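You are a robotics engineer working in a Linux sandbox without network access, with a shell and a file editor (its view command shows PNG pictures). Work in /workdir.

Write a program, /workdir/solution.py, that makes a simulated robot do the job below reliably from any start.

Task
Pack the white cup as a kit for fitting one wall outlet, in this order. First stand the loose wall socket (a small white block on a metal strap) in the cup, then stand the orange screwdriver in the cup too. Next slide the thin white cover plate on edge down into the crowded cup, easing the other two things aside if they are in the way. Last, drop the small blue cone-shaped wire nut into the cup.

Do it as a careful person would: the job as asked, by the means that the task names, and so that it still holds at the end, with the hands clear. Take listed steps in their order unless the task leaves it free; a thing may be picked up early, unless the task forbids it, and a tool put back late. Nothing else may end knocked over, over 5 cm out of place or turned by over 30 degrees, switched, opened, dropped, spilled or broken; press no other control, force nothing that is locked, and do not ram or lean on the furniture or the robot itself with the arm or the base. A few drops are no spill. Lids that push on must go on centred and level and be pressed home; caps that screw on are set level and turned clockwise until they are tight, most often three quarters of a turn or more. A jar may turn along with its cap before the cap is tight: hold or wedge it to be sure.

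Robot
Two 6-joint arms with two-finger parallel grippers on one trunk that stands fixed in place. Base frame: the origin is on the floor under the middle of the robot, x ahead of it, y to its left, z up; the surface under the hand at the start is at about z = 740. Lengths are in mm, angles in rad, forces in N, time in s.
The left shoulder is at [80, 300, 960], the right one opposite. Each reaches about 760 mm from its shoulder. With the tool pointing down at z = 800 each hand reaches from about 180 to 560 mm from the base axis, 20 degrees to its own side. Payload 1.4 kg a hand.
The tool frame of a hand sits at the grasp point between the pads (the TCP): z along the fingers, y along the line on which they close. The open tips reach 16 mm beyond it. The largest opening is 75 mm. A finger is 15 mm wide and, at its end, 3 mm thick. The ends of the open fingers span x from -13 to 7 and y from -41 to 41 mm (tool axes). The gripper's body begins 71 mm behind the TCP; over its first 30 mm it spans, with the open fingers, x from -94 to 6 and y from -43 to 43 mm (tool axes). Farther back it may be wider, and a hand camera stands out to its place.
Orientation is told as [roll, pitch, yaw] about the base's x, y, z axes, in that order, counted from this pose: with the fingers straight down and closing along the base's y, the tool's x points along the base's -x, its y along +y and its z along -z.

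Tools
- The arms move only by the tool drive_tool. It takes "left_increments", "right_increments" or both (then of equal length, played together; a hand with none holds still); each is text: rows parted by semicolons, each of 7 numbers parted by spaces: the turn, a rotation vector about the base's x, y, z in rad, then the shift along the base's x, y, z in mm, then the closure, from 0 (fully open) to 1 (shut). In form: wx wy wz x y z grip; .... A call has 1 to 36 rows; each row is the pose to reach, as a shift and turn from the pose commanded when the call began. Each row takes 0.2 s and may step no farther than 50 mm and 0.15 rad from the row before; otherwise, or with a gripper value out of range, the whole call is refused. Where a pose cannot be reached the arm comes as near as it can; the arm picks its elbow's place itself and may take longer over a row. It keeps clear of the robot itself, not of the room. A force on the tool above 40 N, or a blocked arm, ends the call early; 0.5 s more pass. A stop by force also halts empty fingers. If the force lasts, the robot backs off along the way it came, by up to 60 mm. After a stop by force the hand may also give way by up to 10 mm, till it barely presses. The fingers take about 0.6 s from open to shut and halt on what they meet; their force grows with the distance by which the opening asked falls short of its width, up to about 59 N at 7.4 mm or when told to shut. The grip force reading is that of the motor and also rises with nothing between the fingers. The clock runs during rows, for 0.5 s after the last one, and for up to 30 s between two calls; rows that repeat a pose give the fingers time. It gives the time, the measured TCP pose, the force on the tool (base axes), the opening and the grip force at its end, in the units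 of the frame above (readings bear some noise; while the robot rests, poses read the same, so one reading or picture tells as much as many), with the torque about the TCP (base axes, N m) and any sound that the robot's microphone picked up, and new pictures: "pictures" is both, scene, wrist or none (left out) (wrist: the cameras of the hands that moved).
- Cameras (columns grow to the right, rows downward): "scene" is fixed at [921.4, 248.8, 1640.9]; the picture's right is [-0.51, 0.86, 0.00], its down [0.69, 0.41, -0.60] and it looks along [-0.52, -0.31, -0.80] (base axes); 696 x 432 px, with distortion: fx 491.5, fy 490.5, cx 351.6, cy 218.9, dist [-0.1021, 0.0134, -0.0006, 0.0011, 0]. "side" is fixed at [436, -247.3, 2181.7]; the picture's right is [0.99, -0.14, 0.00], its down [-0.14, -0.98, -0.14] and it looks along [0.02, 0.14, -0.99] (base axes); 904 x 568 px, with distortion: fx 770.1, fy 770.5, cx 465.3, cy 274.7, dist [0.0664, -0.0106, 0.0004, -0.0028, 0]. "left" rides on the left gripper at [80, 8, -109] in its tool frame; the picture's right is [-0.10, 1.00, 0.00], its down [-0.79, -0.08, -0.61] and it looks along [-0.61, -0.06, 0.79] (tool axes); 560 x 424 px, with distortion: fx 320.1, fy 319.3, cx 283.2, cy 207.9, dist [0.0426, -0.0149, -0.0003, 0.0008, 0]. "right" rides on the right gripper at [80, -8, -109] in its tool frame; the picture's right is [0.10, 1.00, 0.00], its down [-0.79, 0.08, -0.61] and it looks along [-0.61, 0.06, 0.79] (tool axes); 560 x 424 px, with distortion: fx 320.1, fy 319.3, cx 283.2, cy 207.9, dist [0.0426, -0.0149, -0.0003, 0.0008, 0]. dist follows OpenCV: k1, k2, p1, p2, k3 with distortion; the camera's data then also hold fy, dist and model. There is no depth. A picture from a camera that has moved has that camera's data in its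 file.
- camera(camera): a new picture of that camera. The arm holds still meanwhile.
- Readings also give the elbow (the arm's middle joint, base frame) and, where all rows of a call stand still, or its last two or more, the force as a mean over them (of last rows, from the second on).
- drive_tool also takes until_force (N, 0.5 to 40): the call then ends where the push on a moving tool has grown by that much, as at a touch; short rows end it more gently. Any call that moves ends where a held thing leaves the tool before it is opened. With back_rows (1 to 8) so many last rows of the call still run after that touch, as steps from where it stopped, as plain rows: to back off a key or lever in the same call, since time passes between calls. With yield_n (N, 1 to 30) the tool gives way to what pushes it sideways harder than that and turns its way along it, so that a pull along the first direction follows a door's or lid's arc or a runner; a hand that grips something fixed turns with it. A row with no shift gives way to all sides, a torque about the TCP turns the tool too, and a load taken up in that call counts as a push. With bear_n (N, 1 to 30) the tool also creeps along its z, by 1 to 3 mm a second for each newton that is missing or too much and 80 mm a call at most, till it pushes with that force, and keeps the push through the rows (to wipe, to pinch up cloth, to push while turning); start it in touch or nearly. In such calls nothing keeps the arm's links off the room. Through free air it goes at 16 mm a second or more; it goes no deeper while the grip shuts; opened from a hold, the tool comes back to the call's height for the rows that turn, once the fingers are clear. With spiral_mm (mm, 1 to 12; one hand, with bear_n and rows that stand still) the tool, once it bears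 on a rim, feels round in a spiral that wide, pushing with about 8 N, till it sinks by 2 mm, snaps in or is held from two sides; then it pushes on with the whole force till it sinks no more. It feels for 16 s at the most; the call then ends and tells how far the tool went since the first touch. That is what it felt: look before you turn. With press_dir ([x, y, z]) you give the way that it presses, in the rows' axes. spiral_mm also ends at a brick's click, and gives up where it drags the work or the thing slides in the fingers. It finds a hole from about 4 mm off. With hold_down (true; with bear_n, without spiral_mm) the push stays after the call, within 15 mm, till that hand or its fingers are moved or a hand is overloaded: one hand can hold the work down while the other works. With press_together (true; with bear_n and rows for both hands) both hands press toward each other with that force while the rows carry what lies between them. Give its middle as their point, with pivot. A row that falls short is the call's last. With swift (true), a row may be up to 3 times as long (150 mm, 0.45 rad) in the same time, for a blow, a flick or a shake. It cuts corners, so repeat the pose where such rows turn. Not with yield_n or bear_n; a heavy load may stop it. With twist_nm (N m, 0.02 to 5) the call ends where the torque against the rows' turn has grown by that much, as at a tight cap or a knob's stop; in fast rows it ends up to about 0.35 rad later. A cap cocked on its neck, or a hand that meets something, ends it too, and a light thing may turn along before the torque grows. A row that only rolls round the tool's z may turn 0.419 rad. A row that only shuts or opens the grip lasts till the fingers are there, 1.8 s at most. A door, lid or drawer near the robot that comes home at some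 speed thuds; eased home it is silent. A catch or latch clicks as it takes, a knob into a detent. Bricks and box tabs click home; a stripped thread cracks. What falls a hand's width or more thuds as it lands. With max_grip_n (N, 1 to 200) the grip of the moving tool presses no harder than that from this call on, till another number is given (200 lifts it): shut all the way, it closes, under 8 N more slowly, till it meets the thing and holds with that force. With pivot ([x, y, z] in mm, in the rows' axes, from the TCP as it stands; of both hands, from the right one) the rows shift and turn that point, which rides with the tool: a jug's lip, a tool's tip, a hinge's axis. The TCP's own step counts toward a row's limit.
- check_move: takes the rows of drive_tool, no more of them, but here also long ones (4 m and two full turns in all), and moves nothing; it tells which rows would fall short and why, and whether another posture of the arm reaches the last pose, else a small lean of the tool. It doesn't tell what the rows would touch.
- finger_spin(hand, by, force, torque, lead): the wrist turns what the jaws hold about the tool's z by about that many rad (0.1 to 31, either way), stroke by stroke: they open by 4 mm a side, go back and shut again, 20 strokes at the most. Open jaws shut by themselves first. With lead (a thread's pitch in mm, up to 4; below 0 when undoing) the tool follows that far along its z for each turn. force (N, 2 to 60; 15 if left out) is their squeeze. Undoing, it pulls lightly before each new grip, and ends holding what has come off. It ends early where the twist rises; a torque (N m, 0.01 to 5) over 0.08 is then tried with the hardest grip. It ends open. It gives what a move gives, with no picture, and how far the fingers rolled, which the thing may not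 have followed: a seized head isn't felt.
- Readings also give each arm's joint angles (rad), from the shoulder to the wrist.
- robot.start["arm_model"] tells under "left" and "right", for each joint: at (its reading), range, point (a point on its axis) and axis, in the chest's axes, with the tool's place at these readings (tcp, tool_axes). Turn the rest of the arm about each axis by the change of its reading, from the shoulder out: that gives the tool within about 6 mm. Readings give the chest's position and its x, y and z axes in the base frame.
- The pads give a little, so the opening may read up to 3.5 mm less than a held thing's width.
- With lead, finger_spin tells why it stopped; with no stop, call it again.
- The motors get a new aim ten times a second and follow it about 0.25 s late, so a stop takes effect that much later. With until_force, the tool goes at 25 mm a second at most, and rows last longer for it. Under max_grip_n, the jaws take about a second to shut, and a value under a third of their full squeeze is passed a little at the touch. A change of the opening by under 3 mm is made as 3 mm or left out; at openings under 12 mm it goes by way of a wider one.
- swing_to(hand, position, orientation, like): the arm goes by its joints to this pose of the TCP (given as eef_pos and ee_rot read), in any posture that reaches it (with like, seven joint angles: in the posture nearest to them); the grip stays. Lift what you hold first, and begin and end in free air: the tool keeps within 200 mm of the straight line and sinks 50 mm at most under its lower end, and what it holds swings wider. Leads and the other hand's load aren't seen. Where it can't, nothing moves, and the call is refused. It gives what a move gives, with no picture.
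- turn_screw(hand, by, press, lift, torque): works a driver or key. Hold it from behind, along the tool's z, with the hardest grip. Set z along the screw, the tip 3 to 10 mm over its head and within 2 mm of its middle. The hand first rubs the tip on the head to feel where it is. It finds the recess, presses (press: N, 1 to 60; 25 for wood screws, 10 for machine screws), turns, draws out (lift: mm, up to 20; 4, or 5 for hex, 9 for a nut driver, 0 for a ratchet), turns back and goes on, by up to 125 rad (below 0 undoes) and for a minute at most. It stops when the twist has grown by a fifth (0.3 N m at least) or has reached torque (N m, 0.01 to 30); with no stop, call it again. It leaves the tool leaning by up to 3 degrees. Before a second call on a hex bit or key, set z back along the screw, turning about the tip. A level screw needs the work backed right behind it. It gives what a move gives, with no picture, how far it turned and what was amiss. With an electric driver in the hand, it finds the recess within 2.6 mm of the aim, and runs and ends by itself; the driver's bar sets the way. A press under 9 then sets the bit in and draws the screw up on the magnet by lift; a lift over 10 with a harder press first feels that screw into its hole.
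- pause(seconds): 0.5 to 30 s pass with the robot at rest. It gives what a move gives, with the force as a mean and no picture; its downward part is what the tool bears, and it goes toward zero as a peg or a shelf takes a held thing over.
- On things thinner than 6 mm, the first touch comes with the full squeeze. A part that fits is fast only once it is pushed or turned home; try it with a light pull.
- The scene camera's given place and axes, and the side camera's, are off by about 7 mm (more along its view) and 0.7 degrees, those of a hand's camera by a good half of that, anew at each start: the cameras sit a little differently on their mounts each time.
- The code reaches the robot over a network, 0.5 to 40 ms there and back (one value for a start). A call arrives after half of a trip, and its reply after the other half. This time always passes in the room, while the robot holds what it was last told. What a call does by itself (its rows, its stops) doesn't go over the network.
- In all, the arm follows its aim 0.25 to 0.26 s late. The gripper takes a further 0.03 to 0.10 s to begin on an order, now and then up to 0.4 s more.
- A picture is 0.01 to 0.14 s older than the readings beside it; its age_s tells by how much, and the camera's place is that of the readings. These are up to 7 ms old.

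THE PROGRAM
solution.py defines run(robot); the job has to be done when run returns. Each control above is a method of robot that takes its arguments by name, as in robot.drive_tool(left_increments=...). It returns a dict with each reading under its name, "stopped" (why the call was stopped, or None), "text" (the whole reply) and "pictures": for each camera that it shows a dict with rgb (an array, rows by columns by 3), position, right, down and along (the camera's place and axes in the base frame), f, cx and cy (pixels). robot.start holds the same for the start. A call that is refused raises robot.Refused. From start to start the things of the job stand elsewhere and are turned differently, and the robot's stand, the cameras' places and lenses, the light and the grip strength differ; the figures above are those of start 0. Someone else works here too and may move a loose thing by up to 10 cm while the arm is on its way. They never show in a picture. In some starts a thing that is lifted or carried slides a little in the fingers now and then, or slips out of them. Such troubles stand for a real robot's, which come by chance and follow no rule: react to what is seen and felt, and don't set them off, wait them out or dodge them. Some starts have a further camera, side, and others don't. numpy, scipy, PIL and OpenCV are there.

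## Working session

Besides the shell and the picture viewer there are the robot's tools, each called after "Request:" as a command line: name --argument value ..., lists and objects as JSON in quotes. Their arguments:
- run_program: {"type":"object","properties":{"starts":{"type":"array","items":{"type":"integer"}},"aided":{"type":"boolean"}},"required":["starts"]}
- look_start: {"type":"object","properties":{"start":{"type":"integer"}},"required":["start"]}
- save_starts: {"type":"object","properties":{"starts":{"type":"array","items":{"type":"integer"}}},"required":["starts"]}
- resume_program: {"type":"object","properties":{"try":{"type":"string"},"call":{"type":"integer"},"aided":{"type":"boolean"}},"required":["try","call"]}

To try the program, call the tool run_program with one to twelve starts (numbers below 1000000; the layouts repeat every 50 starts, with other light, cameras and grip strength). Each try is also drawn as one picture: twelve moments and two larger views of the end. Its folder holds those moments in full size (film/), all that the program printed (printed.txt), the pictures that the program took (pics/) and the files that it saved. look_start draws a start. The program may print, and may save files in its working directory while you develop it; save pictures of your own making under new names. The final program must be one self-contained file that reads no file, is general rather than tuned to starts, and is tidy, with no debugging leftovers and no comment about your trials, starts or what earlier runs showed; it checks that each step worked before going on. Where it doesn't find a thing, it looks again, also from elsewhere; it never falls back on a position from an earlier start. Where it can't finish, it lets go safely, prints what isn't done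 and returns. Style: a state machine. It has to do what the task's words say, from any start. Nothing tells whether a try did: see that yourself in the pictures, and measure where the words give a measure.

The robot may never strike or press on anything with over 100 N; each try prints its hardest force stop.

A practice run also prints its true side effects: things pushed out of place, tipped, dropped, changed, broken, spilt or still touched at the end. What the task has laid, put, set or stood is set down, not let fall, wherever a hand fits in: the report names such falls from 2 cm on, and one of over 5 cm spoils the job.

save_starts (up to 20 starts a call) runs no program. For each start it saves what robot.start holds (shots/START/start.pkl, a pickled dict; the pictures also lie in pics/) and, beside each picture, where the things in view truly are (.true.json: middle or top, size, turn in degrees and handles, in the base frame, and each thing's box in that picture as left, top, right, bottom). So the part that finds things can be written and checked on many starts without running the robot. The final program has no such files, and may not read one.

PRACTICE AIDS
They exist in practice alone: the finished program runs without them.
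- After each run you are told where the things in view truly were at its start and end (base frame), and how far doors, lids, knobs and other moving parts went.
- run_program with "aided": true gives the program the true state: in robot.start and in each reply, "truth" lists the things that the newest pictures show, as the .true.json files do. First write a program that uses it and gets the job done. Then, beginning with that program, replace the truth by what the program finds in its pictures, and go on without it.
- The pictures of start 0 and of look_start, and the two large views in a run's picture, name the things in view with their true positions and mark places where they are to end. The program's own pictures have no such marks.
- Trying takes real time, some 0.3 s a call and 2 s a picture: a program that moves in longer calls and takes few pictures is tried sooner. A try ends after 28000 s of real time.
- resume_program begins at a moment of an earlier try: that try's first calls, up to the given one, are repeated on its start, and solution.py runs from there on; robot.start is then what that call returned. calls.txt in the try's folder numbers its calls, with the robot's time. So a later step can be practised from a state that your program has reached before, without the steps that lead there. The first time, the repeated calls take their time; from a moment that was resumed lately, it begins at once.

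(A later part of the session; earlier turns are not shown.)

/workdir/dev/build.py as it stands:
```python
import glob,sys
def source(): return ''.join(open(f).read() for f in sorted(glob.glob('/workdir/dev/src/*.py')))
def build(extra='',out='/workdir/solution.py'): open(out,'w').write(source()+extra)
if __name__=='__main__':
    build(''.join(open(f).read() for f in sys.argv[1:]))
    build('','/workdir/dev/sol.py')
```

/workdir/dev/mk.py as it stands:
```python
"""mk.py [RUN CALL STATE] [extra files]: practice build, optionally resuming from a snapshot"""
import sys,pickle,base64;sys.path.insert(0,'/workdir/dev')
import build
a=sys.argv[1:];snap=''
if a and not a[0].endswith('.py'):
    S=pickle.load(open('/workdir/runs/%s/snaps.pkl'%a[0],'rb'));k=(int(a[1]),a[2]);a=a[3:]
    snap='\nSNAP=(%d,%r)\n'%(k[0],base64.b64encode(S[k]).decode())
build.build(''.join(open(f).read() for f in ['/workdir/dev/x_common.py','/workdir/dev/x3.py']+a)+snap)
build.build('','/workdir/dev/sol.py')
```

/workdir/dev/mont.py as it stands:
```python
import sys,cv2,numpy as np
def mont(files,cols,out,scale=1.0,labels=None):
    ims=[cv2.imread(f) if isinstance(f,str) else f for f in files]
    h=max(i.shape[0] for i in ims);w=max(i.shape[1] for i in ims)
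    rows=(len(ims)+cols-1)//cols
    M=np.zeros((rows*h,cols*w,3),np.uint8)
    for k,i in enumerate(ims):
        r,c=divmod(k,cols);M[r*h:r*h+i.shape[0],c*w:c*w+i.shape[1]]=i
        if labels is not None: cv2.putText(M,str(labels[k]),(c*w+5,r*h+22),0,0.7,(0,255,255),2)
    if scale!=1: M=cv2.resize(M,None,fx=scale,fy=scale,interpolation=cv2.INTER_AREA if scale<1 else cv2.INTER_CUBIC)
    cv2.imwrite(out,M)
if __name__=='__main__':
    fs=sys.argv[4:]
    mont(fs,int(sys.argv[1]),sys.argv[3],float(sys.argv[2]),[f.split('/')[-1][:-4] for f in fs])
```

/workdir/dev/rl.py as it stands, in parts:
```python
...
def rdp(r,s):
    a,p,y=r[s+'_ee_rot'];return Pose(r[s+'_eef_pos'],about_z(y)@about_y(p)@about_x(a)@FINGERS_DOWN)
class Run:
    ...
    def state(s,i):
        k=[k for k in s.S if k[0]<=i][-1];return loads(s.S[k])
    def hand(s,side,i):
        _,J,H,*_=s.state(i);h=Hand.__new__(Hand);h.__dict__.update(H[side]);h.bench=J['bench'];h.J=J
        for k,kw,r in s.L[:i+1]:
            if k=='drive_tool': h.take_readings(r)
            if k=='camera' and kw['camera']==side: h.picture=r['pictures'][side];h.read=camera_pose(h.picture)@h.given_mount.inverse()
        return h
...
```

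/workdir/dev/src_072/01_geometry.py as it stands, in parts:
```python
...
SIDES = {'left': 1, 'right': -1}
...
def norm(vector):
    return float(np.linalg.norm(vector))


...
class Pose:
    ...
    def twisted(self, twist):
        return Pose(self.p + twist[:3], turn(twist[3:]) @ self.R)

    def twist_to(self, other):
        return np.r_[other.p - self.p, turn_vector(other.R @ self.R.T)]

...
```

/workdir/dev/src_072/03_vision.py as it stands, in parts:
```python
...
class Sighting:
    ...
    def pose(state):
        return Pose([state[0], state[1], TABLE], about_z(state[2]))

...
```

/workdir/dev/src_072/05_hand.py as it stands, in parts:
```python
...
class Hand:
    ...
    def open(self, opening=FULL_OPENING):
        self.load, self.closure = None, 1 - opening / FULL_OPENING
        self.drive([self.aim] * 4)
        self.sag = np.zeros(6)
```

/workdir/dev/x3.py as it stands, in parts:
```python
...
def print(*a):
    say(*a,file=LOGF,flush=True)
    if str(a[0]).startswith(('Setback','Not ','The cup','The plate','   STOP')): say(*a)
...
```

View /workdir/runs/072_start9387/film.png

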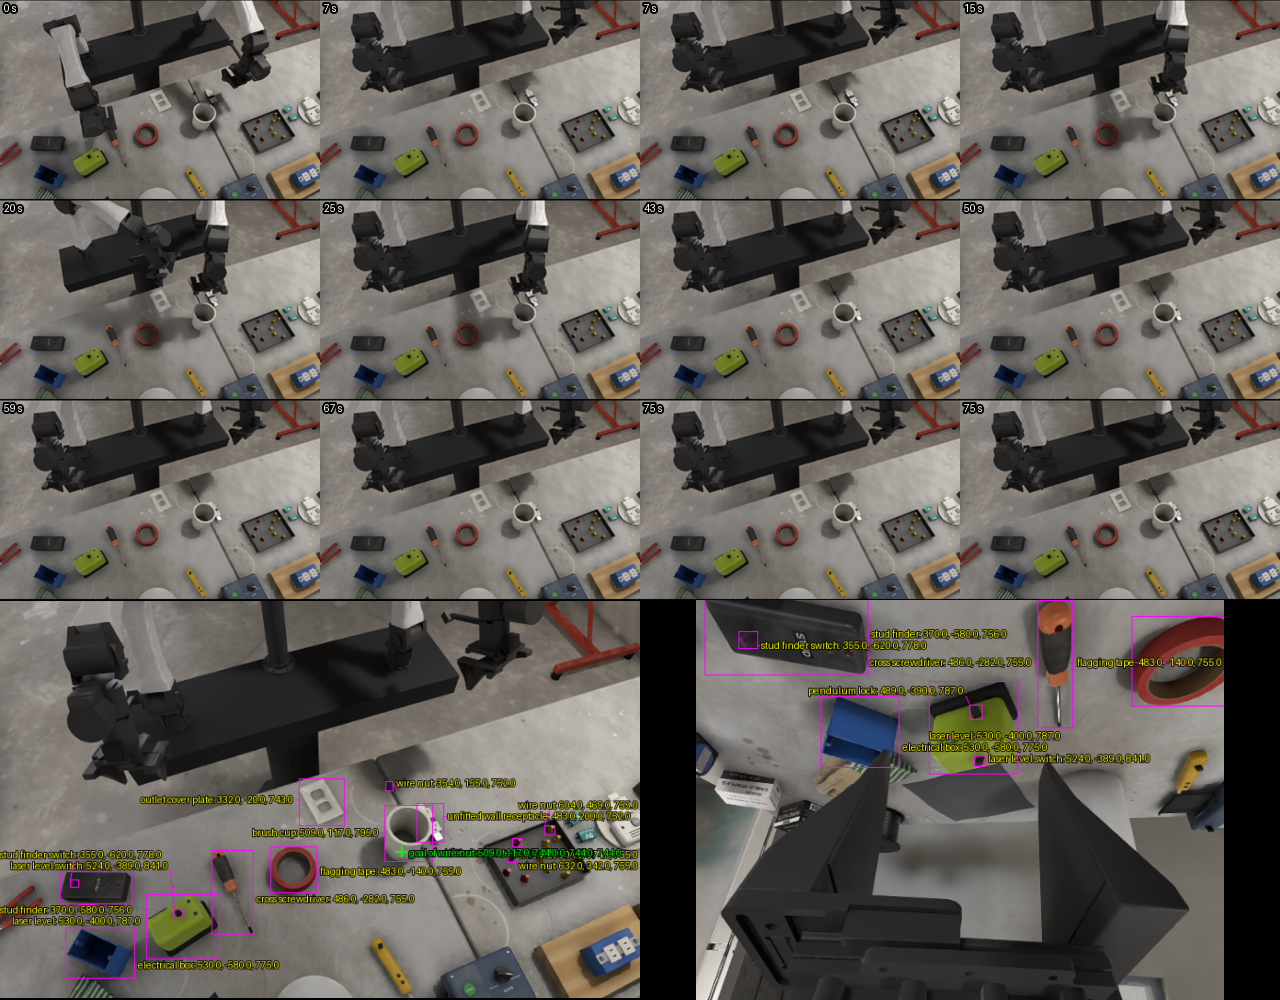

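View /workdir/runs/072_start9111/film.png

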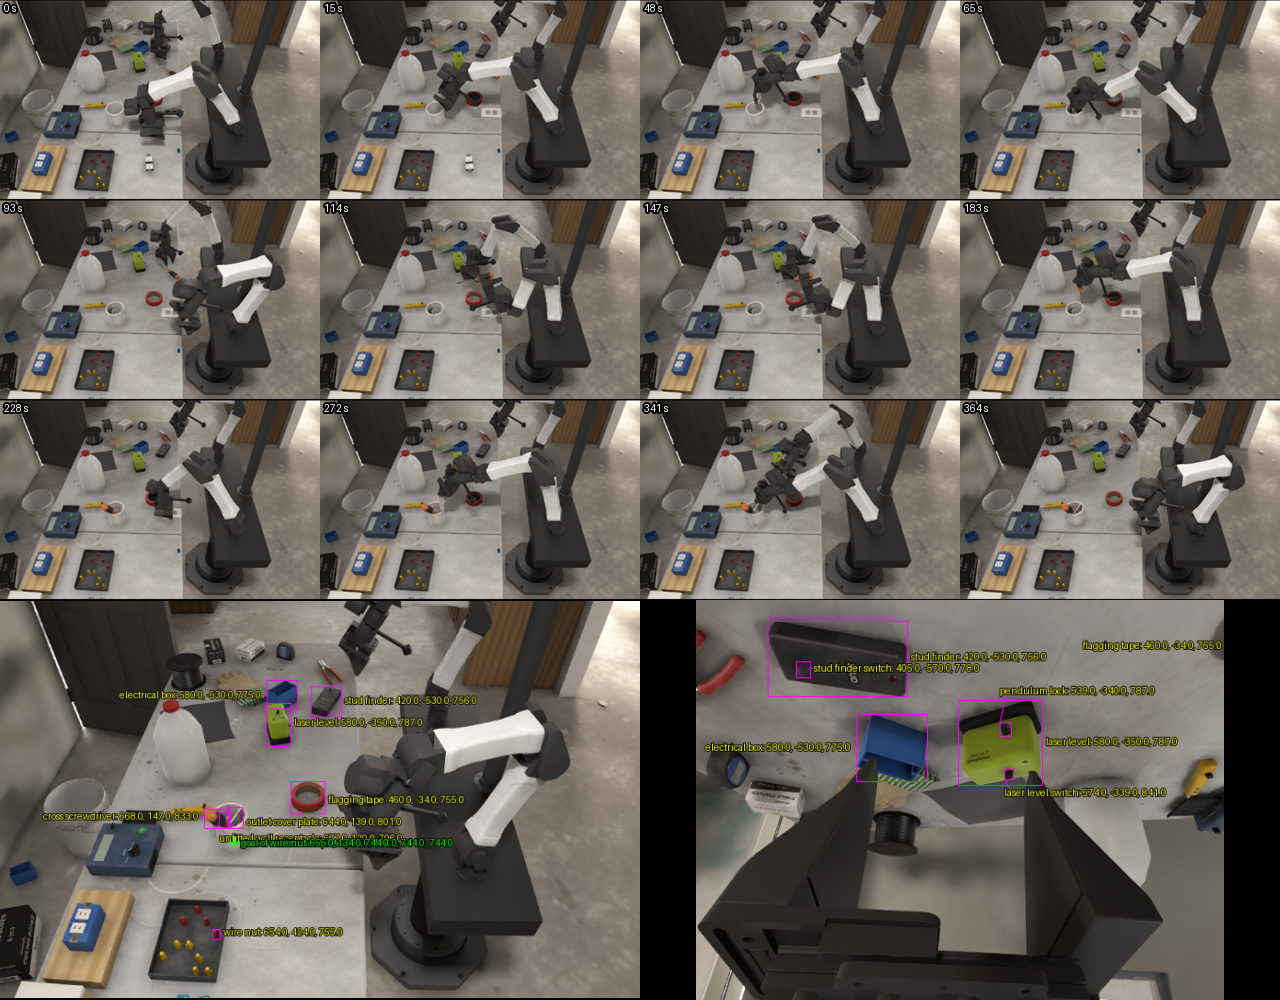

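```bash
cd /workdir; grep -v "drive_tool$\|camera$" runs/072_start9111/calls.txt | head; ls runs/072_start9111/pics | tr '\n' ' '; awk '{printf "%s:%s%s ", $1,$2,substr($4,1,1)}' runs/072_start9111/calls.txt; cat dev/peek.py
```

```text
69 137.3 s swing_to
88 179.5 s swing_to
000_left.json 000_left.png 000_right.json 000_right.png 000_scene.json 000_scene.png 000_side.json 000_side.png 004_scene.json 004_scene.png 005_side.json 005_side.png 008_left.json 008_left.png 010_right.json 010_right.png 014_left.json 014_left.png 017_left.json 017_left.png 019_left.json 019_left.png 031_right.json 031_right.png 053_left.json 053_left.png 057_right.json 057_right.png 060_right.json 060_right.png 062_right.json 062_right.png 073_left.json 073_left.png 076_left.json 076_left.png 093_left.json 093_left.png 095_left.json 095_left.png 115_right.json 115_right.png 131_left.json 131_left.png 134_left.json 134_left.png 136_left.json 136_left.png 138_left.json 138_left.png 155_left.json 155_left.png 157_left.json 157_left.png 170_right.json 170_right.png 189_left.json 189_left.png 191_left.json 191_left.png 193_left.json 193_left.png 195_left.json 195_left.png 197_left.json 197_left.png 211_right.json 211_right.png 226_left.json 226_left.png 228_scene.json 228_scene.png 229_side.json 229_side.png 1:3.7d 2:7.3d 3:7.3c 4:9.0c 5:14.6d 6:14.6c 7:19.1d 8:19.2c 9:23.6d 10:26.5d 11:26.5c 12:31.5d 13:31.5c 14:33.4d 15:33.4c 16:35.2d 17:36.3d 18:39.6d 19:41.2d 20:48.2d 21:49.5d 22:50.3d 23:54.5d 24:54.5c 25:59.1d 26:60.0d 27:60.7d 28:61.5d 29:63.1d 30:65.0d 31:65.8d 32:66.5d 33:67.2d 34:68.0d 35:70.1d 36:71.0d 37:72.6d 38:73.9d 39:75.4d 40:78.0d 41:80.0d 42:80.0c 43:84.8d 44:89.4d 45:89.5c 46:93.1d 47:93.1c 48:94.7d 49:94.7c 50:96.2d 51:97.0d 52:98.1d 53:100.6d 54:102.2d 55:107.9d 56:112.9d 57:113.6d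 58:113.6c 59:116.7d 60:116.7c 61:118.9d 62:119.6d 63:120.3d 64:123.8d 65:125.3d 66:126.8d 67:131.6d 68:136.6d 69:137.3s 70:142.2d 71:147.2d 72:147.9d 73:147.9c 74:150.7d 75:150.8c 76:153.0d 77:153.8d 78:154.5d 79:157.6d 80:159.2d 81:160.7d 82:165.5d 83:171.9d 84:173.2d 85:174.4d 86:175.8d 87:178.7d 88:179.5s 89:182.7d 90:184.0d 91:188.2d 92:188.2c 93:192.8d 94:193.5d 95:194.3d 96:195.0d 97:196.9d 98:199.7d 99:200.4d 100:202.4d 101:203.1d 102:204.0d 103:205.6d 104:208.3d 105:212.0d 106:212.0c 107:216.1d 108:216.1c 109:222.2d 110:222.2c 111:224.4d 112:224.4c 113:227.1d 114:228.4d 115:230.0d 116:231.3d 117:234.1d 118:236.0d 119:237.5d 120:241.9d 121:243.2d 122:244.8d 123:245.5d 124:246.8d 125:248.3d 126:250.3d 127:250.3c 128:252.4d 129:252.4c 130:255.1d 131:256.4d 132:257.8d 133:260.7d 134:262.6d 135:264.2d 136:271.8d 137:273.1d 138:273.9d 139:278.1d 140:278.1c 141:282.7d 142:283.5d 143:284.2d 144:285.4d 145:286.1d 146:287.2d 147:288.6d 148:291.8d 149:293.7d 150:295.5d 151:297.6d 152:298.4d 153:299.3d 154:300.6d 155:303.2d 156:306.0d 157:306.1c 158:310.4d 159:310.4c 160:313.1d 161:313.1c 162:317.3d 163:317.4c 164:319.1d 165:319.1c 166:320.9d 167:322.2d 168:323.5d 169:324.7d 170:325.9d 171:327.6d 172:330.9d 173:332.4d 174:335.4d 175:336.8d 176:341.0d 177:341.0c 178:345.4d 179:346.1d 180:346.9d 181:347.6d 182:348.9d 183:349.6d 184:350.4d 185:351.1d 186:351.8d 187:352.8d 188:354.1d 189:356.6d 190:359.3d 191:359.3c 192:364.0d 193:364.0c 194:364.2c def run(robot):
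    for k in range(3):
        for c in ('left','right','scene','side'):
            try: r=robot.camera(camera=c)
            except robot.Refused: continue
            print(k,c,[(t['name'],t.get('centre',t.get('top'))) for t in r.get('truth') or [] if 'nut' in t['name'] and abs(t['centre'][2]-755)>0.4 or 'cup' in t['name']])
        robot.drive_tool(left_increments='0 0 0 0 0 20 0.5; 0 0 0 10 0 40 0.5')
```

```bash
cd /workdir; python3 dev/mk.py
```

```text
(no output)
```

Request:
run_program --starts '[9111,9387]' --aided true

```text
start 9111: the program ran to its end; ended at 331 s after 179 calls; force stops 0; side effects: none; picture: runs/073_start9111/film.png
truly, at the start (base frame, mm): unfitted wall receptacle middle [460.0, 399.0, 752.0], turned -172.0 degrees; wash cup top [653.0, 136.0, 744.0], turned 118.0 degrees; cross screwdriver middle [378.0, -304.0, 755.0], turned -50.0 degrees; outlet cover plate middle [357.0, 64.0, 743.0], turned -90.0 degrees; wire nut middle [319.0, 318.0, 752.0], turned 135.0 degrees; pendulum lock middle [539.0, -340.0, 787.0], turned to -0.0 degrees (shut 0.0, open 44.0); laser level switch middle [574.0, -339.0, 841.0], turned to -0.0 degrees (shut 0.0, open 44.0); laser level middle [580.0, -350.0, 787.0], turned -75.0 degrees; stud finder middle [420.0, -530.0, 756.0], turned 70.0 degrees; flagging tape middle [460.0, -34.0, 755.0], turned -90.0 degrees; wire nut middle [654.0, 424.0, 755.0], turned -97.0 degrees; electrical box middle [580.0, -530.0, 775.0], turned -40.0 degrees; brush cup middle [653.0, 136.0, 795.0], turned 118.0 degrees; wire nut middle [682.0, 392.0, 755.0], turned -87.0 degrees; wire nut middle [710.0, 361.0, 755.0], turned -171.0 degrees; wire nut middle [654.0, 519.0, 755.0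], turned -180.0 degrees
truly, at the end (base frame, mm): unfitted wall receptacle middle [674.0, 128.0, 795.0], turned 81.0 degrees; wash cup top [652.0, 132.0, 744.0], turned 120.0 degrees; cross screwdriver middle [665.0, 145.0, 833.0], turned -108.0 degrees; outlet cover plate middle [644.0, 135.0, 802.0], turned -108.0 degrees; wire nut middle [655.0, 104.0, 758.0], turned 60.0 degrees; laser level switch middle [574.0, -339.0, 841.0], turned to -0.0 degrees (shut 0.0, open 44.0); pendulum lock middle [539.0, -340.0, 787.0], turned to -0.0 degrees (shut 0.0, open 44.0); stud finder middle [420.0, -530.0, 756.0], turned 70.0 degrees; stud finder switch middle [405.0, -570.0, 778.0], turned to -0.0 degrees (shut 0.0, open 44.0); laser level middle [580.0, -350.0, 787.0], turned -75.0 degrees; electrical box middle [580.0, -530.0, 775.0], turned -40.0 degrees; flagging tape middle [460.0, -34.0, 755.0], turned -90.0 degrees; wire nut middle [654.0, 424.0, 755.0], turned -97.0 degrees
truly, parts that move: pendulum lock turns from 0 (shut) to 44 (open) degrees: -0 at the start, -0 to -0 on the way, -0 at the end; laser level switch turns from 0 (shut) to 44 (open) degrees: -0 at the start, -0 to -0 on the way, -0 at the end; stud finder switch turns from 0 (shut) to 44 (open) degrees: -0 at the start, -0 to -0 on the way, -0 at the end; voltage pen switch turns from 0 (shut) to 44 (open) degrees: -0 at the start, -0 to -0 on the way, -0 at the end; print button slides from 0 (shut) to 3 (open) mm: -0 at the start, -0 to -0 on the way, -0 at the end; label dial turns from 0 (shut) to 120 (open) degrees: 0 at the start, 0 to 0 on the way, 0 at the end; battery cover turns from 0 (shut) to 110 (open) degrees: -0 at the start, -0 to -0 on the way, -0 at the end
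Setback: the socket is not seen where it was
The cup is packed.

start 9387: the program ran to its end; ended at 372 s after 199 calls; force stops 0; side effects: none; picture: runs/073_start9387/film.png
truly, at the start (base frame, mm): unfitted wall receptacle middle [410.0, 219.0, 752.0], turned 93.0 degrees; wash cup top [509.0, 117.0, 744.0], turned -87.0 degrees; cross screwdriver middle [486.0, -282.0, 755.0], turned 8.0 degrees; outlet cover plate middle [332.0, -20.0, 743.0], turned 96.0 degrees; wire nut middle [354.0, 155.0, 752.0], turned -62.0 degrees; laser level switch middle [524.0, -389.0, 841.0], turned to -0.0 degrees (shut 0.0, open 44.0); laser level middle [530.0, -400.0, 787.0], turned -75.0 degrees; flagging tape middle [483.0, -140.0, 755.0], turned -90.0 degrees; brush cup middle [509.0, 117.0, 795.0], turned -87.0 degrees; wire nut middle [604.0, 374.0, 755.0], turned -97.0 degrees; wire nut middle [632.0, 342.0, 755.0], turned -87.0 degrees; wire nut middle [660.0, 311.0, 755.0], turned -171.0 degrees; wire nut middle [604.0, 469.0, 755.0], turned -180.0 degrees; wire nut middle [632.0, 438.0, 755.0], turned -175.0 degrees; stud finder middle [370.0, -580.0, 756.0], turned 70.0 degrees; parts tray middle [660.0, 390.0, 754.0], turned -90.0 degrees
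truly, at the end (base frame, mm): unfitted wall receptacle middle [532.0, 103.0, 796.0], turned -114.0 degrees; wash cup top [512.0, 112.0, 744.0], turned -82.0 degrees; cross screwdriver middle [529.0, 122.0, 833.0], turned -112.0 degrees; outlet cover plate middle [501.0, 117.0, 801.0], turned -112.0 degrees; wire nut middle [502.0, 88.0, 792.0], turned -56.0 degrees; laser level switch middle [524.0, -389.0, 841.0], turned to -0.0 degrees (shut 0.0, open 44.0); pendulum lock middle [489.0, -390.0, 787.0], turned to -0.0 degrees (shut 0.0, open 44.0); laser level middle [530.0, -400.0, 787.0], turned -75.0 degrees; stud finder middle [370.0, -580.0, 756.0], turned 70.0 degrees; stud finder switch middle [355.0, -620.0, 778.0], turned to -0.0 degrees (shut 0.0, open 44.0); flagging tape middle [483.0, -140.0, 755.0], turned -90.0 degrees; electrical box middle [530.0, -580.0, 775.0], turned -40.0 degrees; brush cup middle [512.0, 112.0, 795.0], turned -82.0 degrees; wire nut middle [604.0, 374.0, 755.0], turned -97.0 degrees; wire nut middle [604.0, 469.0, 755.0], turned -180.0 degrees; wire nut middle [632.0, 342.0, 755.0], turned -87.0 degrees
truly, parts that move: laser level switch turns from 0 (shut) to 44 (open) degrees: -0 at the start, -0 to -0 on the way, -0 at the end; stud finder switch turns from 0 (shut) to 44 (open) degrees: -0 at the start, -0 to -0 on the way, -0 at the end; pendulum lock turns from 0 (shut) to 44 (open) degrees: -0 at the start, -0 to -0 on the way, -0 at the end; voltage pen switch turns from 0 (shut) to 44 (open) degrees: -0 at the start, -0 to -0 on the way, -0 at the end; label dial turns from 0 (shut) to 120 (open) degrees: 0 at the start, 0 to 0 on the way, 0 at the end; print button slides from 0 (shut) to 3 (open) mm: -0 at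 the start, -0 to -0 on the way, -0 at the end
The cup is packed.
```

```bash
cd /workdir; cat > solution.py <<'E'
def run(robot):
    print(robot.start['text'][:1500])
    robot.camera(camera='scene');robot.camera(camera='side');robot.camera(camera='left');robot.camera(camera='right')
E
```

```text
(no output)
```

Request:
resume_program --try "072_start9111" --call 64 --aided true

```text
start 9111: the program ran to its end; ended at 124 s after 4 calls; force stops 0; side effects: screwdriver is still touched; picture: runs/074_start9111/film.png
truly, at the start (base frame, mm): unfitted wall receptacle middle [460.0, 399.0, 752.0], turned -172.0 degrees; wash cup top [653.0, 136.0, 744.0], turned 118.0 degrees; cross screwdriver middle [378.0, -304.0, 755.0], turned -50.0 degrees; outlet cover plate middle [357.0, 64.0, 743.0], turned -90.0 degrees; wire nut middle [319.0, 318.0, 752.0], turned 135.0 degrees; pendulum lock middle [539.0, -340.0, 787.0], turned to -0.0 degrees (shut 0.0, open 44.0); laser level switch middle [574.0, -339.0, 841.0], turned to -0.0 degrees (shut 0.0, open 44.0); laser level middle [580.0, -350.0, 787.0], turned -75.0 degrees; stud finder middle [420.0, -530.0, 756.0], turned 70.0 degrees; flagging tape middle [460.0, -34.0, 755.0], turned -90.0 degrees; wire nut middle [654.0, 424.0, 755.0], turned -97.0 degrees; electrical box middle [580.0, -530.0, 775.0], turned -40.0 degrees; brush cup middle [653.0, 136.0, 795.0], turned 118.0 degrees; wire nut middle [682.0, 392.0, 755.0], turned -87.0 degrees; wire nut middle [710.0, 361.0, 755.0], turned -171.0 degrees; wire nut middle [654.0, 519.0, 755.0], turned -180.0 degrees
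truly, at the end (base frame, mm): unfitted wall receptacle middle [674.0, 129.0, 796.0], turned 70.0 degrees; wash cup top [653.0, 136.0, 744.0], turned 118.0 degrees; cross screwdriver middle [449.0, 0.0, 940.0], turned 0.0 degrees; outlet cover plate middle [357.0, 64.0, 743.0], turned -90.0 degrees; wire nut middle [319.0, 318.0, 752.0], turned 135.0 degrees; flagging tape middle [460.0, -34.0, 755.0], turned -90.0 degrees; brush cup middle [653.0, 136.0, 795.0], turned 118.0 degrees; voltage pen switch middle [759.0, 23.0, 767.0], turned to -0.0 degrees (shut 0.0, open 44.0); laser level switch middle [574.0, -339.0, 841.0], turned to -0.0 degrees (shut 0.0, open 44.0); pendulum lock middle [539.0, -340.0, 787.0], turned to -0.0 degrees (shut 0.0, open 44.0); laser level middle [580.0, -350.0, 787.0], turned -75.0 degrees; voltage pen middle [813.0, 32.0, 751.0], turned 10.0 degrees; water jug cap middle [850.0, -150.0, 993.0], turned -60.0 degrees
truly, parts that move: pendulum lock turns from 0 (shut) to 44 (open) degrees: -0 at the start, -0 to -0 on the way, -0 at the end; laser level switch turns from 0 (shut) to 44 (open) degrees: -0 at the start, -0 to -0 on the way, -0 at the end; voltage pen switch turns from 0 (shut) to 44 (open) degrees: -0 at the start, -0 to -0 on the way, -0 at the end; print button slides from 0 (shut) to 3 (open) mm: -0 at the start, -0 to -0 on the way, -0 at the end; label dial turns from 0 (shut) to 120 (open) degrees: 0 at the start, 0 to 0 on the way, 0 at the end
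clock: 123.8
left_eef_pos: [354.1, -15.8, 1003.2]
left_ee_rot: [1.611, -0.177, -2.822]
left_ft_force: [-0.1, -0.1, 1.5]
left_mean force: [0.63, 0.1, -0.82]
left_moment: [-0.09, -0.01, 0.03]
left_opening: 31.7
left_finger_force: 41.4
left_joint angles: [0.71, 0.173, 0.0, 2.693, -1.342, 1.038, -1.372]
left_elbow: [108.9, 256.9, 1220.1]
right_eef_pos: [440.7, 3.8, 941.4]
right_ee_rot: [1.564, 0.252, -0.005]
right_ft_force: [-0.5, 0.6, 0.7]
right_mean force: [0.18, 0.0, 1.06]
right_moment: [0.06, 0.03, 0.03]
right_opening: 26.6
right_finger_force: 40.9
right_joint angles: [0.314, 0.85, 0.0, 1.885, -1.141, 0.318, 1.801]
right_elbow: [268.0, -233.1, 1133.9]
left joints allow a turn about the tool's z of: [0.524, -3.316]
chest position: [-0.1, 0.2, 960.2]
chest axes: [[1.0, 0.0, 0.0], [0.0, 1.0, 0.0], [0.0, 0.0, 1.0]]
stops so far: 1
stopped in row 6 (left hand): the arm was blocked; the commanded pose is now the measured one
```

```bash
cd /workdir; ls runs/074_start9111/pics; python3 - <<'E'
import sys,glob,cv2,numpy as np
fs=sorted(glob.glob('/workdir/runs/074_start9111/pics/*.png'))[-4:]
ims=[cv2.imread(f) for f in fs];print(fs)
ims=[cv2.resize(i,(640,int(640*i.shape[0]/i.shape[1]))) for i in ims]
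h=max(i.shape[0] for i in ims);ims=[np.pad(i,((0,h-i.shape[0]),(0,0),(0,0))) for i in ims]
im=np.vstack([np.hstack(ims[:2]),np.hstack(ims[2:])]);cv2.imwrite('/workdir/dev/m1.png',(255*(im/255)**.7).astype(np.uint8))
E
grep -n "hand_over" -A6 runs/073_start9111/trace.txt | cut -c1-200
```

```text
083_scene.json
083_scene.png
084_side.json
084_side.png
085_left.json
085_left.png
086_right.json
086_right.png
['/workdir/runs/074_start9111/pics/083_scene.png', '/workdir/runs/074_start9111/pics/084_side.png', '/workdir/runs/074_start9111/pics/085_left.png', '/workdir/runs/074_start9111/pics/086_right.png']
49: 57   118s hand_over screwdriver
50-      #61 meet 0.67/0.83 [-2.5  4.3  4.4] [0.1 1.6 1. ] est c [28.6  2.6 84.8] slant 77.5 TRUE c [35.8 -2.  83. ] slant 75.2
51-      #63 meet 0.61/0.78 [ 2.5  1.2 -3.8] [0.2 3.3 0.5] est c [56.   0.2 42.1] slant 79.3 TRUE c [59.7 -6.  44. ] slant 73.7
52-      #66 gripped 31.7 41.1
53- 69   146s carry screwdriver
54- 72   155s align screwdriver
55-      #74 see cup 0.72/0.98  pre [-1.3  0.8 -0.6] err [ 2.3 -2.5]
```

View /workdir/dev/m1.png

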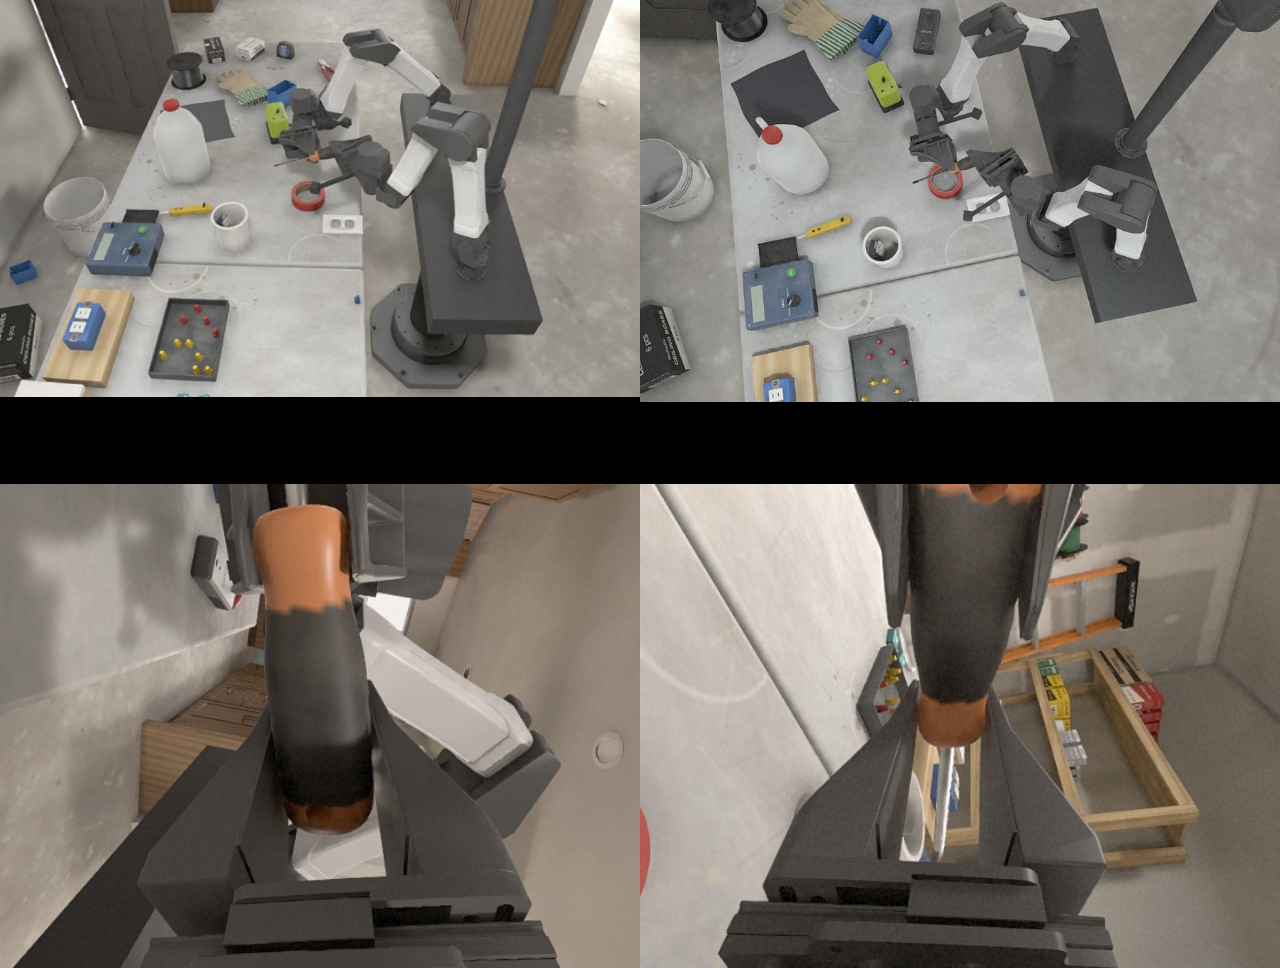

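```bash
cd /workdir; python3 - <<'E'
exec(open('/workdir/dev/rl.py').read())
R=Run('073_start9111')
for i in range(58,70):
    k,kw,r=R.L[i]
    if k=='drive_tool':
        h=R.hand('left',i);print(i,[a[0] for a in kw if 'incr' in a],r['clock'],h.read.p,h.pose.p,r['left_joint angles'],r['left_opening'],r['left_ft_force'],r['right_eef_pos'],r['stopped'])
print(np.degrees(h.bench.state[:6]),h.bench.state[6:10])
E
cat > solution.py <<'E'
def run(robot):
    print(robot.start['text'][:1500])
E
```

```text
58 ['r'] 123.9 [ 296.6  373.2 1022.9] [ 300.7  365.  1004.2] [-0.283, -0.457, 0.0, 2.066, 0.942, 1.587, -0.035] 74.7 [-0.2, 0.7, 0.5] [441.8, 3.4, 941.3] None
59 ['l'] 128.8 [369.3  65.5 987.9] [398.9  72.1 952.7] [0.363, 0.175, 0.0, 2.8, -1.438, 0.625, -1.386] 74.7 [0.3, 0.7, 5.0] [441.5, 3.4, 941.0] None
60 ['l'] 129.6 [369.   66.1 990.7] [398.4  72.7 955.6] [0.358, 0.15, 0.0, 2.796, -1.407, 0.616, -1.391] 74.7 [0.5, -0.4, -5.3] [441.6, 3.4, 940.9] None
62 ['l'] 132.5 [ 353.6   20.7 1001.5] [384.2  27.8 962.7] [0.571, 0.126, 0.0, 2.773, -1.379, 0.855, -1.379] 74.7 [0.1, -0.5, -6.2] [441.5, 3.3, 940.8] None
64 ['l'] 134.8 [ 356.   -16.5 1000.5] [387.2  -8.8 959.7] [0.71, 0.187, 0.0, 2.688, -1.346, 1.044, -1.382] 74.7 [-2.1, 2.5, -0.3] [441.3, 3.4, 940.6] None
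65 ['l'] 135.5 [ 356.6  -16.8 1004.5] [387.8  -9.1 963.6] [0.714, 0.166, 0.0, 2.683, -1.318, 1.052, -1.384] 74.7 [0.7, 0.9, -5.8] [441.3, 3.3, 940.6] None
66 ['l'] 138.6 [ 357.   -16.3 1003.1] [388.   -8.5 962.2] [0.714, 0.166, 0.0, 2.684, -1.314, 1.052, -1.379] 31.7 [-1.3, 0.1, -0.2] [441.3, 3.3, 940.9] None
67 ['r'] 140.2 [ 357.1  -16.4 1003.1] [388.1  -8.6 962.2] [0.714, 0.166, 0.0, 2.684, -1.314, 1.052, -1.377] 31.7 [-1.1, 0.7, -0.1] [441.5, 3.2, 942.5] None
68 ['r'] 141.7 [ 357.1  -16.4 1003.1] [388.1  -8.6 962.2] [0.714, 0.166, 0.0, 2.683, -1.314, 1.052, -1.377] 31.7 [-0.6, 1.2, -0.8] [442.0, -66.6, 940.9] None
69 ['r'] 146.4 [ 357.1  -16.4 1003.1] [388.1  -8.6 962.2] [0.714, 0.168, 0.0, 2.683, -1.314, 1.052, -1.377] 31.7 [-1.1, 0.2, 0.3] [302.7, -361.7, 1001.5] None
[-0.5 -0.6  0.4  8.   1.8  0. ] [2.1 2.6 2.6 0. ]
```

Request:
resume_program --try "072_start9111" --call 63

```text
start 9111: the program ran to its end; ended at 120 s after 0 calls; force stops 0; side effects: screwdriver is still touched; picture: runs/075_start9111/film.png
truly, at the start (base frame, mm): unfitted wall receptacle middle [460.0, 399.0, 752.0], turned -172.0 degrees; wash cup top [653.0, 136.0, 744.0], turned 118.0 degrees; cross screwdriver middle [378.0, -304.0, 755.0], turned -50.0 degrees; outlet cover plate middle [357.0, 64.0, 743.0], turned -90.0 degrees; wire nut middle [319.0, 318.0, 752.0], turned 135.0 degrees; pendulum lock middle [539.0, -340.0, 787.0], turned to -0.0 degrees (shut 0.0, open 44.0); laser level switch middle [574.0, -339.0, 841.0], turned to -0.0 degrees (shut 0.0, open 44.0); laser level middle [580.0, -350.0, 787.0], turned -75.0 degrees; stud finder middle [420.0, -530.0, 756.0], turned 70.0 degrees; flagging tape middle [460.0, -34.0, 755.0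], turned -90.0 degrees; wire nut middle [654.0, 424.0, 755.0], turned -97.0 degrees; electrical box middle [580.0, -530.0, 775.0], turned -40.0 degrees; brush cup middle [653.0, 136.0, 795.0], turned 118.0 degrees; wire nut middle [682.0, 392.0, 755.0], turned -87.0 degrees; wire nut middle [710.0, 361.0, 755.0], turned -171.0 degrees; wire nut middle [654.0, 519.0, 755.0], turned -180.0 degrees
truly, at the end (base frame, mm): unfitted wall receptacle middle [674.0, 129.0, 796.0], turned 70.0 degrees; wash cup top [653.0, 136.0, 744.0], turned 118.0 degrees; cross screwdriver middle [449.0, 0.0, 940.0], turned 0.0 degrees; outlet cover plate middle [357.0, 64.0, 743.0], turned -90.0 degrees; wire nut middle [319.0, 318.0, 752.0], turned 135.0 degrees; flagging tape middle [460.0, -34.0, 755.0], turned -90.0 degrees; brush cup middle [653.0, 136.0, 795.0], turned 118.0 degrees; voltage pen switch middle [759.0, 23.0, 767.0], turned to -0.0 degrees (shut 0.0, open 44.0); laser level switch middle [574.0, -339.0, 841.0], turned to -0.0 degrees (shut 0.0, open 44.0); pendulum lock middle [539.0, -340.0, 787.0], turned to -0.0 degrees (shut 0.0, open 44.0); laser level middle [580.0, -350.0, 787.0], turned -75.0 degrees; voltage pen middle [813.0, 32.0, 751.0], turned 10.0 degrees; water jug cap middle [850.0, -150.0, 993.0], turned -60.0 degrees
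truly, parts that move: pendulum lock turns from 0 (shut) to 44 (open) degrees: -0 at the start, -0 to -0 on the way, -0 at the end; laser level switch turns from 0 (shut) to 44 (open) degrees: -0 at the start, -0 to -0 on the way, -0 at the end; voltage pen switch turns from 0 (shut) to 44 (open) degrees: -0 at the start, -0 to -0 on the way, -0 at the end; print button slides from 0 (shut) to 3 (open) mm: -0 at the start, -0 to -0 on the way, -0 at the end; label dial turns from 0 (shut) to 120 (open) degrees: 0 at the start, 0 to 0 on the way, 0 at the end
clock: 120.3
left_eef_pos: [354.5, -15.6, 1005.0]
left_ee_rot: [1.618, -0.166, -2.822]
left_ft_force: [0.5, -0.5, -2.9]
left_moment: [0.0, -0.1, 0.06]
left_opening: 74.7
left_finger_force: 0.0
left_joint angles: [0.71, 0.176, 0.0, 2.693, -1.353, 1.038, -1.377]
left_elbow: [110.1, 257.2, 1220.0]
right_eef_pos: [440.2, 3.8, 941.1]
right_ee_rot: [1.564, 0.246, -0.004]
right_ft_force: [0.1, 0.8, 0.3]
right_moment: [-0.05, 0.09, 0.0]
right_opening: 26.6
right_finger_force: 41.1
right_joint angles: [0.314, 0.85, 0.0, 1.883, -1.141, 0.316, 1.796]
right_elbow: [268.0, -232.0, 1134.1]
left joints allow a turn about the tool's z of: [0.524, -3.316]
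chest position: [-0.1, 0.2, 960.2]
chest axes: [[1.0, 0.0, 0.0], [0.0, 1.0, 0.0], [0.0, 0.0, 1.0]]
```

Request:
resume_program --try "072_start9111" --call 83

```text
start 9111: the program ran to its end; ended at 172 s after 0 calls; force stops 0; side effects: screwdriver is still touched; picture: runs/076_start9111/film.png
truly, at the start (base frame, mm): unfitted wall receptacle middle [460.0, 399.0, 752.0], turned -172.0 degrees; wash cup top [653.0, 136.0, 744.0], turned 118.0 degrees; cross screwdriver middle [378.0, -304.0, 755.0], turned -50.0 degrees; outlet cover plate middle [357.0, 64.0, 743.0], turned -90.0 degrees; wire nut middle [319.0, 318.0, 752.0], turned 135.0 degrees; pendulum lock middle [539.0, -340.0, 787.0], turned to -0.0 degrees (shut 0.0, open 44.0); laser level switch middle [574.0, -339.0, 841.0], turned to -0.0 degrees (shut 0.0, open 44.0); laser level middle [580.0, -350.0, 787.0], turned -75.0 degrees; stud finder middle [420.0, -530.0, 756.0], turned 70.0 degrees; flagging tape middle [460.0, -34.0, 755.0], turned -90.0 degrees; wire nut middle [654.0, 424.0, 755.0], turned -97.0 degrees; electrical box middle [580.0, -530.0, 775.0], turned -40.0 degrees; brush cup middle [653.0, 136.0, 795.0], turned 118.0 degrees; wire nut middle [682.0, 392.0, 755.0], turned -87.0 degrees; wire nut middle [710.0, 361.0, 755.0], turned -171.0 degrees; wire nut middle [654.0, 519.0, 755.0], turned -180.0 degrees
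truly, at the end (base frame, mm): unfitted wall receptacle middle [674.0, 129.0, 796.0], turned 70.0 degrees; wash cup top [653.0, 136.0, 744.0], turned 118.0 degrees; cross screwdriver middle [606.0, 143.0, 981.0], turned -21.0 degrees; outlet cover plate middle [357.0, 64.0, 743.0], turned -90.0 degrees; wire nut middle [319.0, 318.0, 752.0], turned 135.0 degrees; brush cup middle [653.0, 136.0, 795.0], turned 118.0 degrees; laser level switch middle [574.0, -339.0, 841.0], turned to -0.0 degrees (shut 0.0, open 44.0); pendulum lock middle [539.0, -340.0, 787.0], turned to -0.0 degrees (shut 0.0, open 44.0); stud finder middle [420.0, -530.0, 756.0], turned 70.0 degrees; stud finder switch middle [405.0, -570.0, 778.0], turned to -0.0 degrees (shut 0.0, open 44.0); voltage pen switch middle [759.0, 23.0, 767.0], turned to -0.0 degrees (shut 0.0, open 44.0); laser level middle [580.0, -350.0, 787.0], turned -75.0 degrees; voltage pen middle [813.0, 32.0, 751.0], turned 10.0 degrees; flagging tape middle [460.0, -34.0, 755.0], turned -90.0 degrees; wire nut middle [710.0, 361.0, 755.0], turned -171.0 degrees; water jug cap middle [850.0, -150.0, 993.0], turned -60.0 degrees
truly, parts that move: pendulum lock turns from 0 (shut) to 44 (open) degrees: -0 at the start, -0 to -0 on the way, -0 at the end; laser level switch turns from 0 (shut) to 44 (open) degrees: -0 at the start, -0 to -0 on the way, -0 at the end; voltage pen switch turns from 0 (shut) to 44 (open) degrees: -0 at the start, -0 to -0 on the way, -0 at the end; stud finder switch turns from 0 (shut) to 44 (open) degrees: -0 at the start, -0 to -0 on the way, -0 at the end
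clock: 171.9
left_eef_pos: [591.2, 136.0, 1089.5]
left_ee_rot: [0.0, -1.444, -0.257]
left_ft_force: [4.7, -2.1, 1.5]
left_moment: [0.07, 0.03, 0.04]
left_opening: 31.5
left_finger_force: 40.9
left_joint angles: [0.318, 0.218, 0.0, 1.808, -0.328, 1.63, 0.007]
left_elbow: [133.1, 276.2, 1218.0]
right_eef_pos: [306.3, -361.4, 1005.3]
right_ee_rot: [-0.019, -0.441, -0.232]
right_ft_force: [2.4, 0.9, 0.8]
right_moment: [0.0, -0.02, 0.02]
right_opening: 59.7
right_finger_force: 0.1
right_joint angles: [-0.23, -0.305, 0.0, 2.0, 1.007, 1.59, 0.0]
right_elbow: [2.0, -286.0, 1212.1]
left joints allow a turn about the tool's z of: [1.92, -1.92]
chest position: [-0.1, 0.2, 960.2]
chest axes: [[1.0, 0.0, 0.0], [0.0, 1.0, 0.0], [0.0, 0.0, 1.0]]
stops so far: 1
```

```bash
cd /workdir; python3 - <<'E'
exec(open('/workdir/dev/rl.py').read())
import glob
# distance between aim and reading at the end of calls, from the logs
rows=[]
for f in sorted(glob.glob('/workdir/runs/0[3-7]*/log.pkl')):
    run=f.split('/')[-2]
    try: R=Run(run)
    except Exception: continue
    if min(k[0] for k in R.S)>0: continue
    aim={s:rdp(R.L[0][2],s) for s in SIDES};worst=(0,)
    for i,(k,kw,r) in enumerate(R.L):
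        if k=='swing_to': aim[kw['hand']]=rdp(r,kw['hand'])
        if k!='drive_tool': continue
        s='left' if 'left_increments' in kw else 'right';v=np.array(kw[s+'_increments'].split(';')[-1].split(),float)
        aim[s]=aim[s].twisted(np.r_[v[3:6],v[:3]]);t=rdp(r,s).twist_to(aim[s])
        if r['stopped'] and 'blocked' in r['stopped']: print(run,i,'BLOCKED',t[:3],np.degrees(t[3:]),r['stopped'][:20],len(kw[s+'_increments'].split(';')))
        if r['stopped'] or 'out of reach' in r['text']: aim[s]=rdp(r,s);continue
        if norm(t[:3])>worst[0]: worst=(round(norm(t[:3]),1),round(math.degrees(norm(t[3:])),1),i,s)
    rows.append((worst,run))
for w in sorted(rows,reverse=True)[:12]: print(w)
E
```

```text
041_start40 33 BLOCKED [-1.2 -2.6 -0.6] [-0.1  1.  -0.6] stopped in row 13 (l 13
048_start4040 34 BLOCKED [-0.5 -1.3 -2. ] [ 0.1  1.3 -0.7] stopped in row 13 (l 13
((39.6, 6.1, 21, 'left'), '048_start4040')
((38.8, 6.6, 279, 'left'), '062_start7055')
((38.1, 4.3, 30, 'left'), '041_start40')
((28.6, 3.5, 97, 'left'), '038_start3026')
((28.4, 3.2, 105, 'left'), '050_start4040')
((27.3, 3.5, 99, 'left'), '037_start2000')
((26.6, 3.2, 42, 'left'), '037_start2027')
((26.4, 4.1, 191, 'left'), '035_start1001')
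((26.4, 3.4, 73, 'left'), '048_start4033')
((24.9, 3.4, 131, 'left'), '048_start4027')
((24.9, 3.4, 89, 'left'), '038_start3020')
((24.5, 3.3, 78, 'left'), '035_start1007')
```

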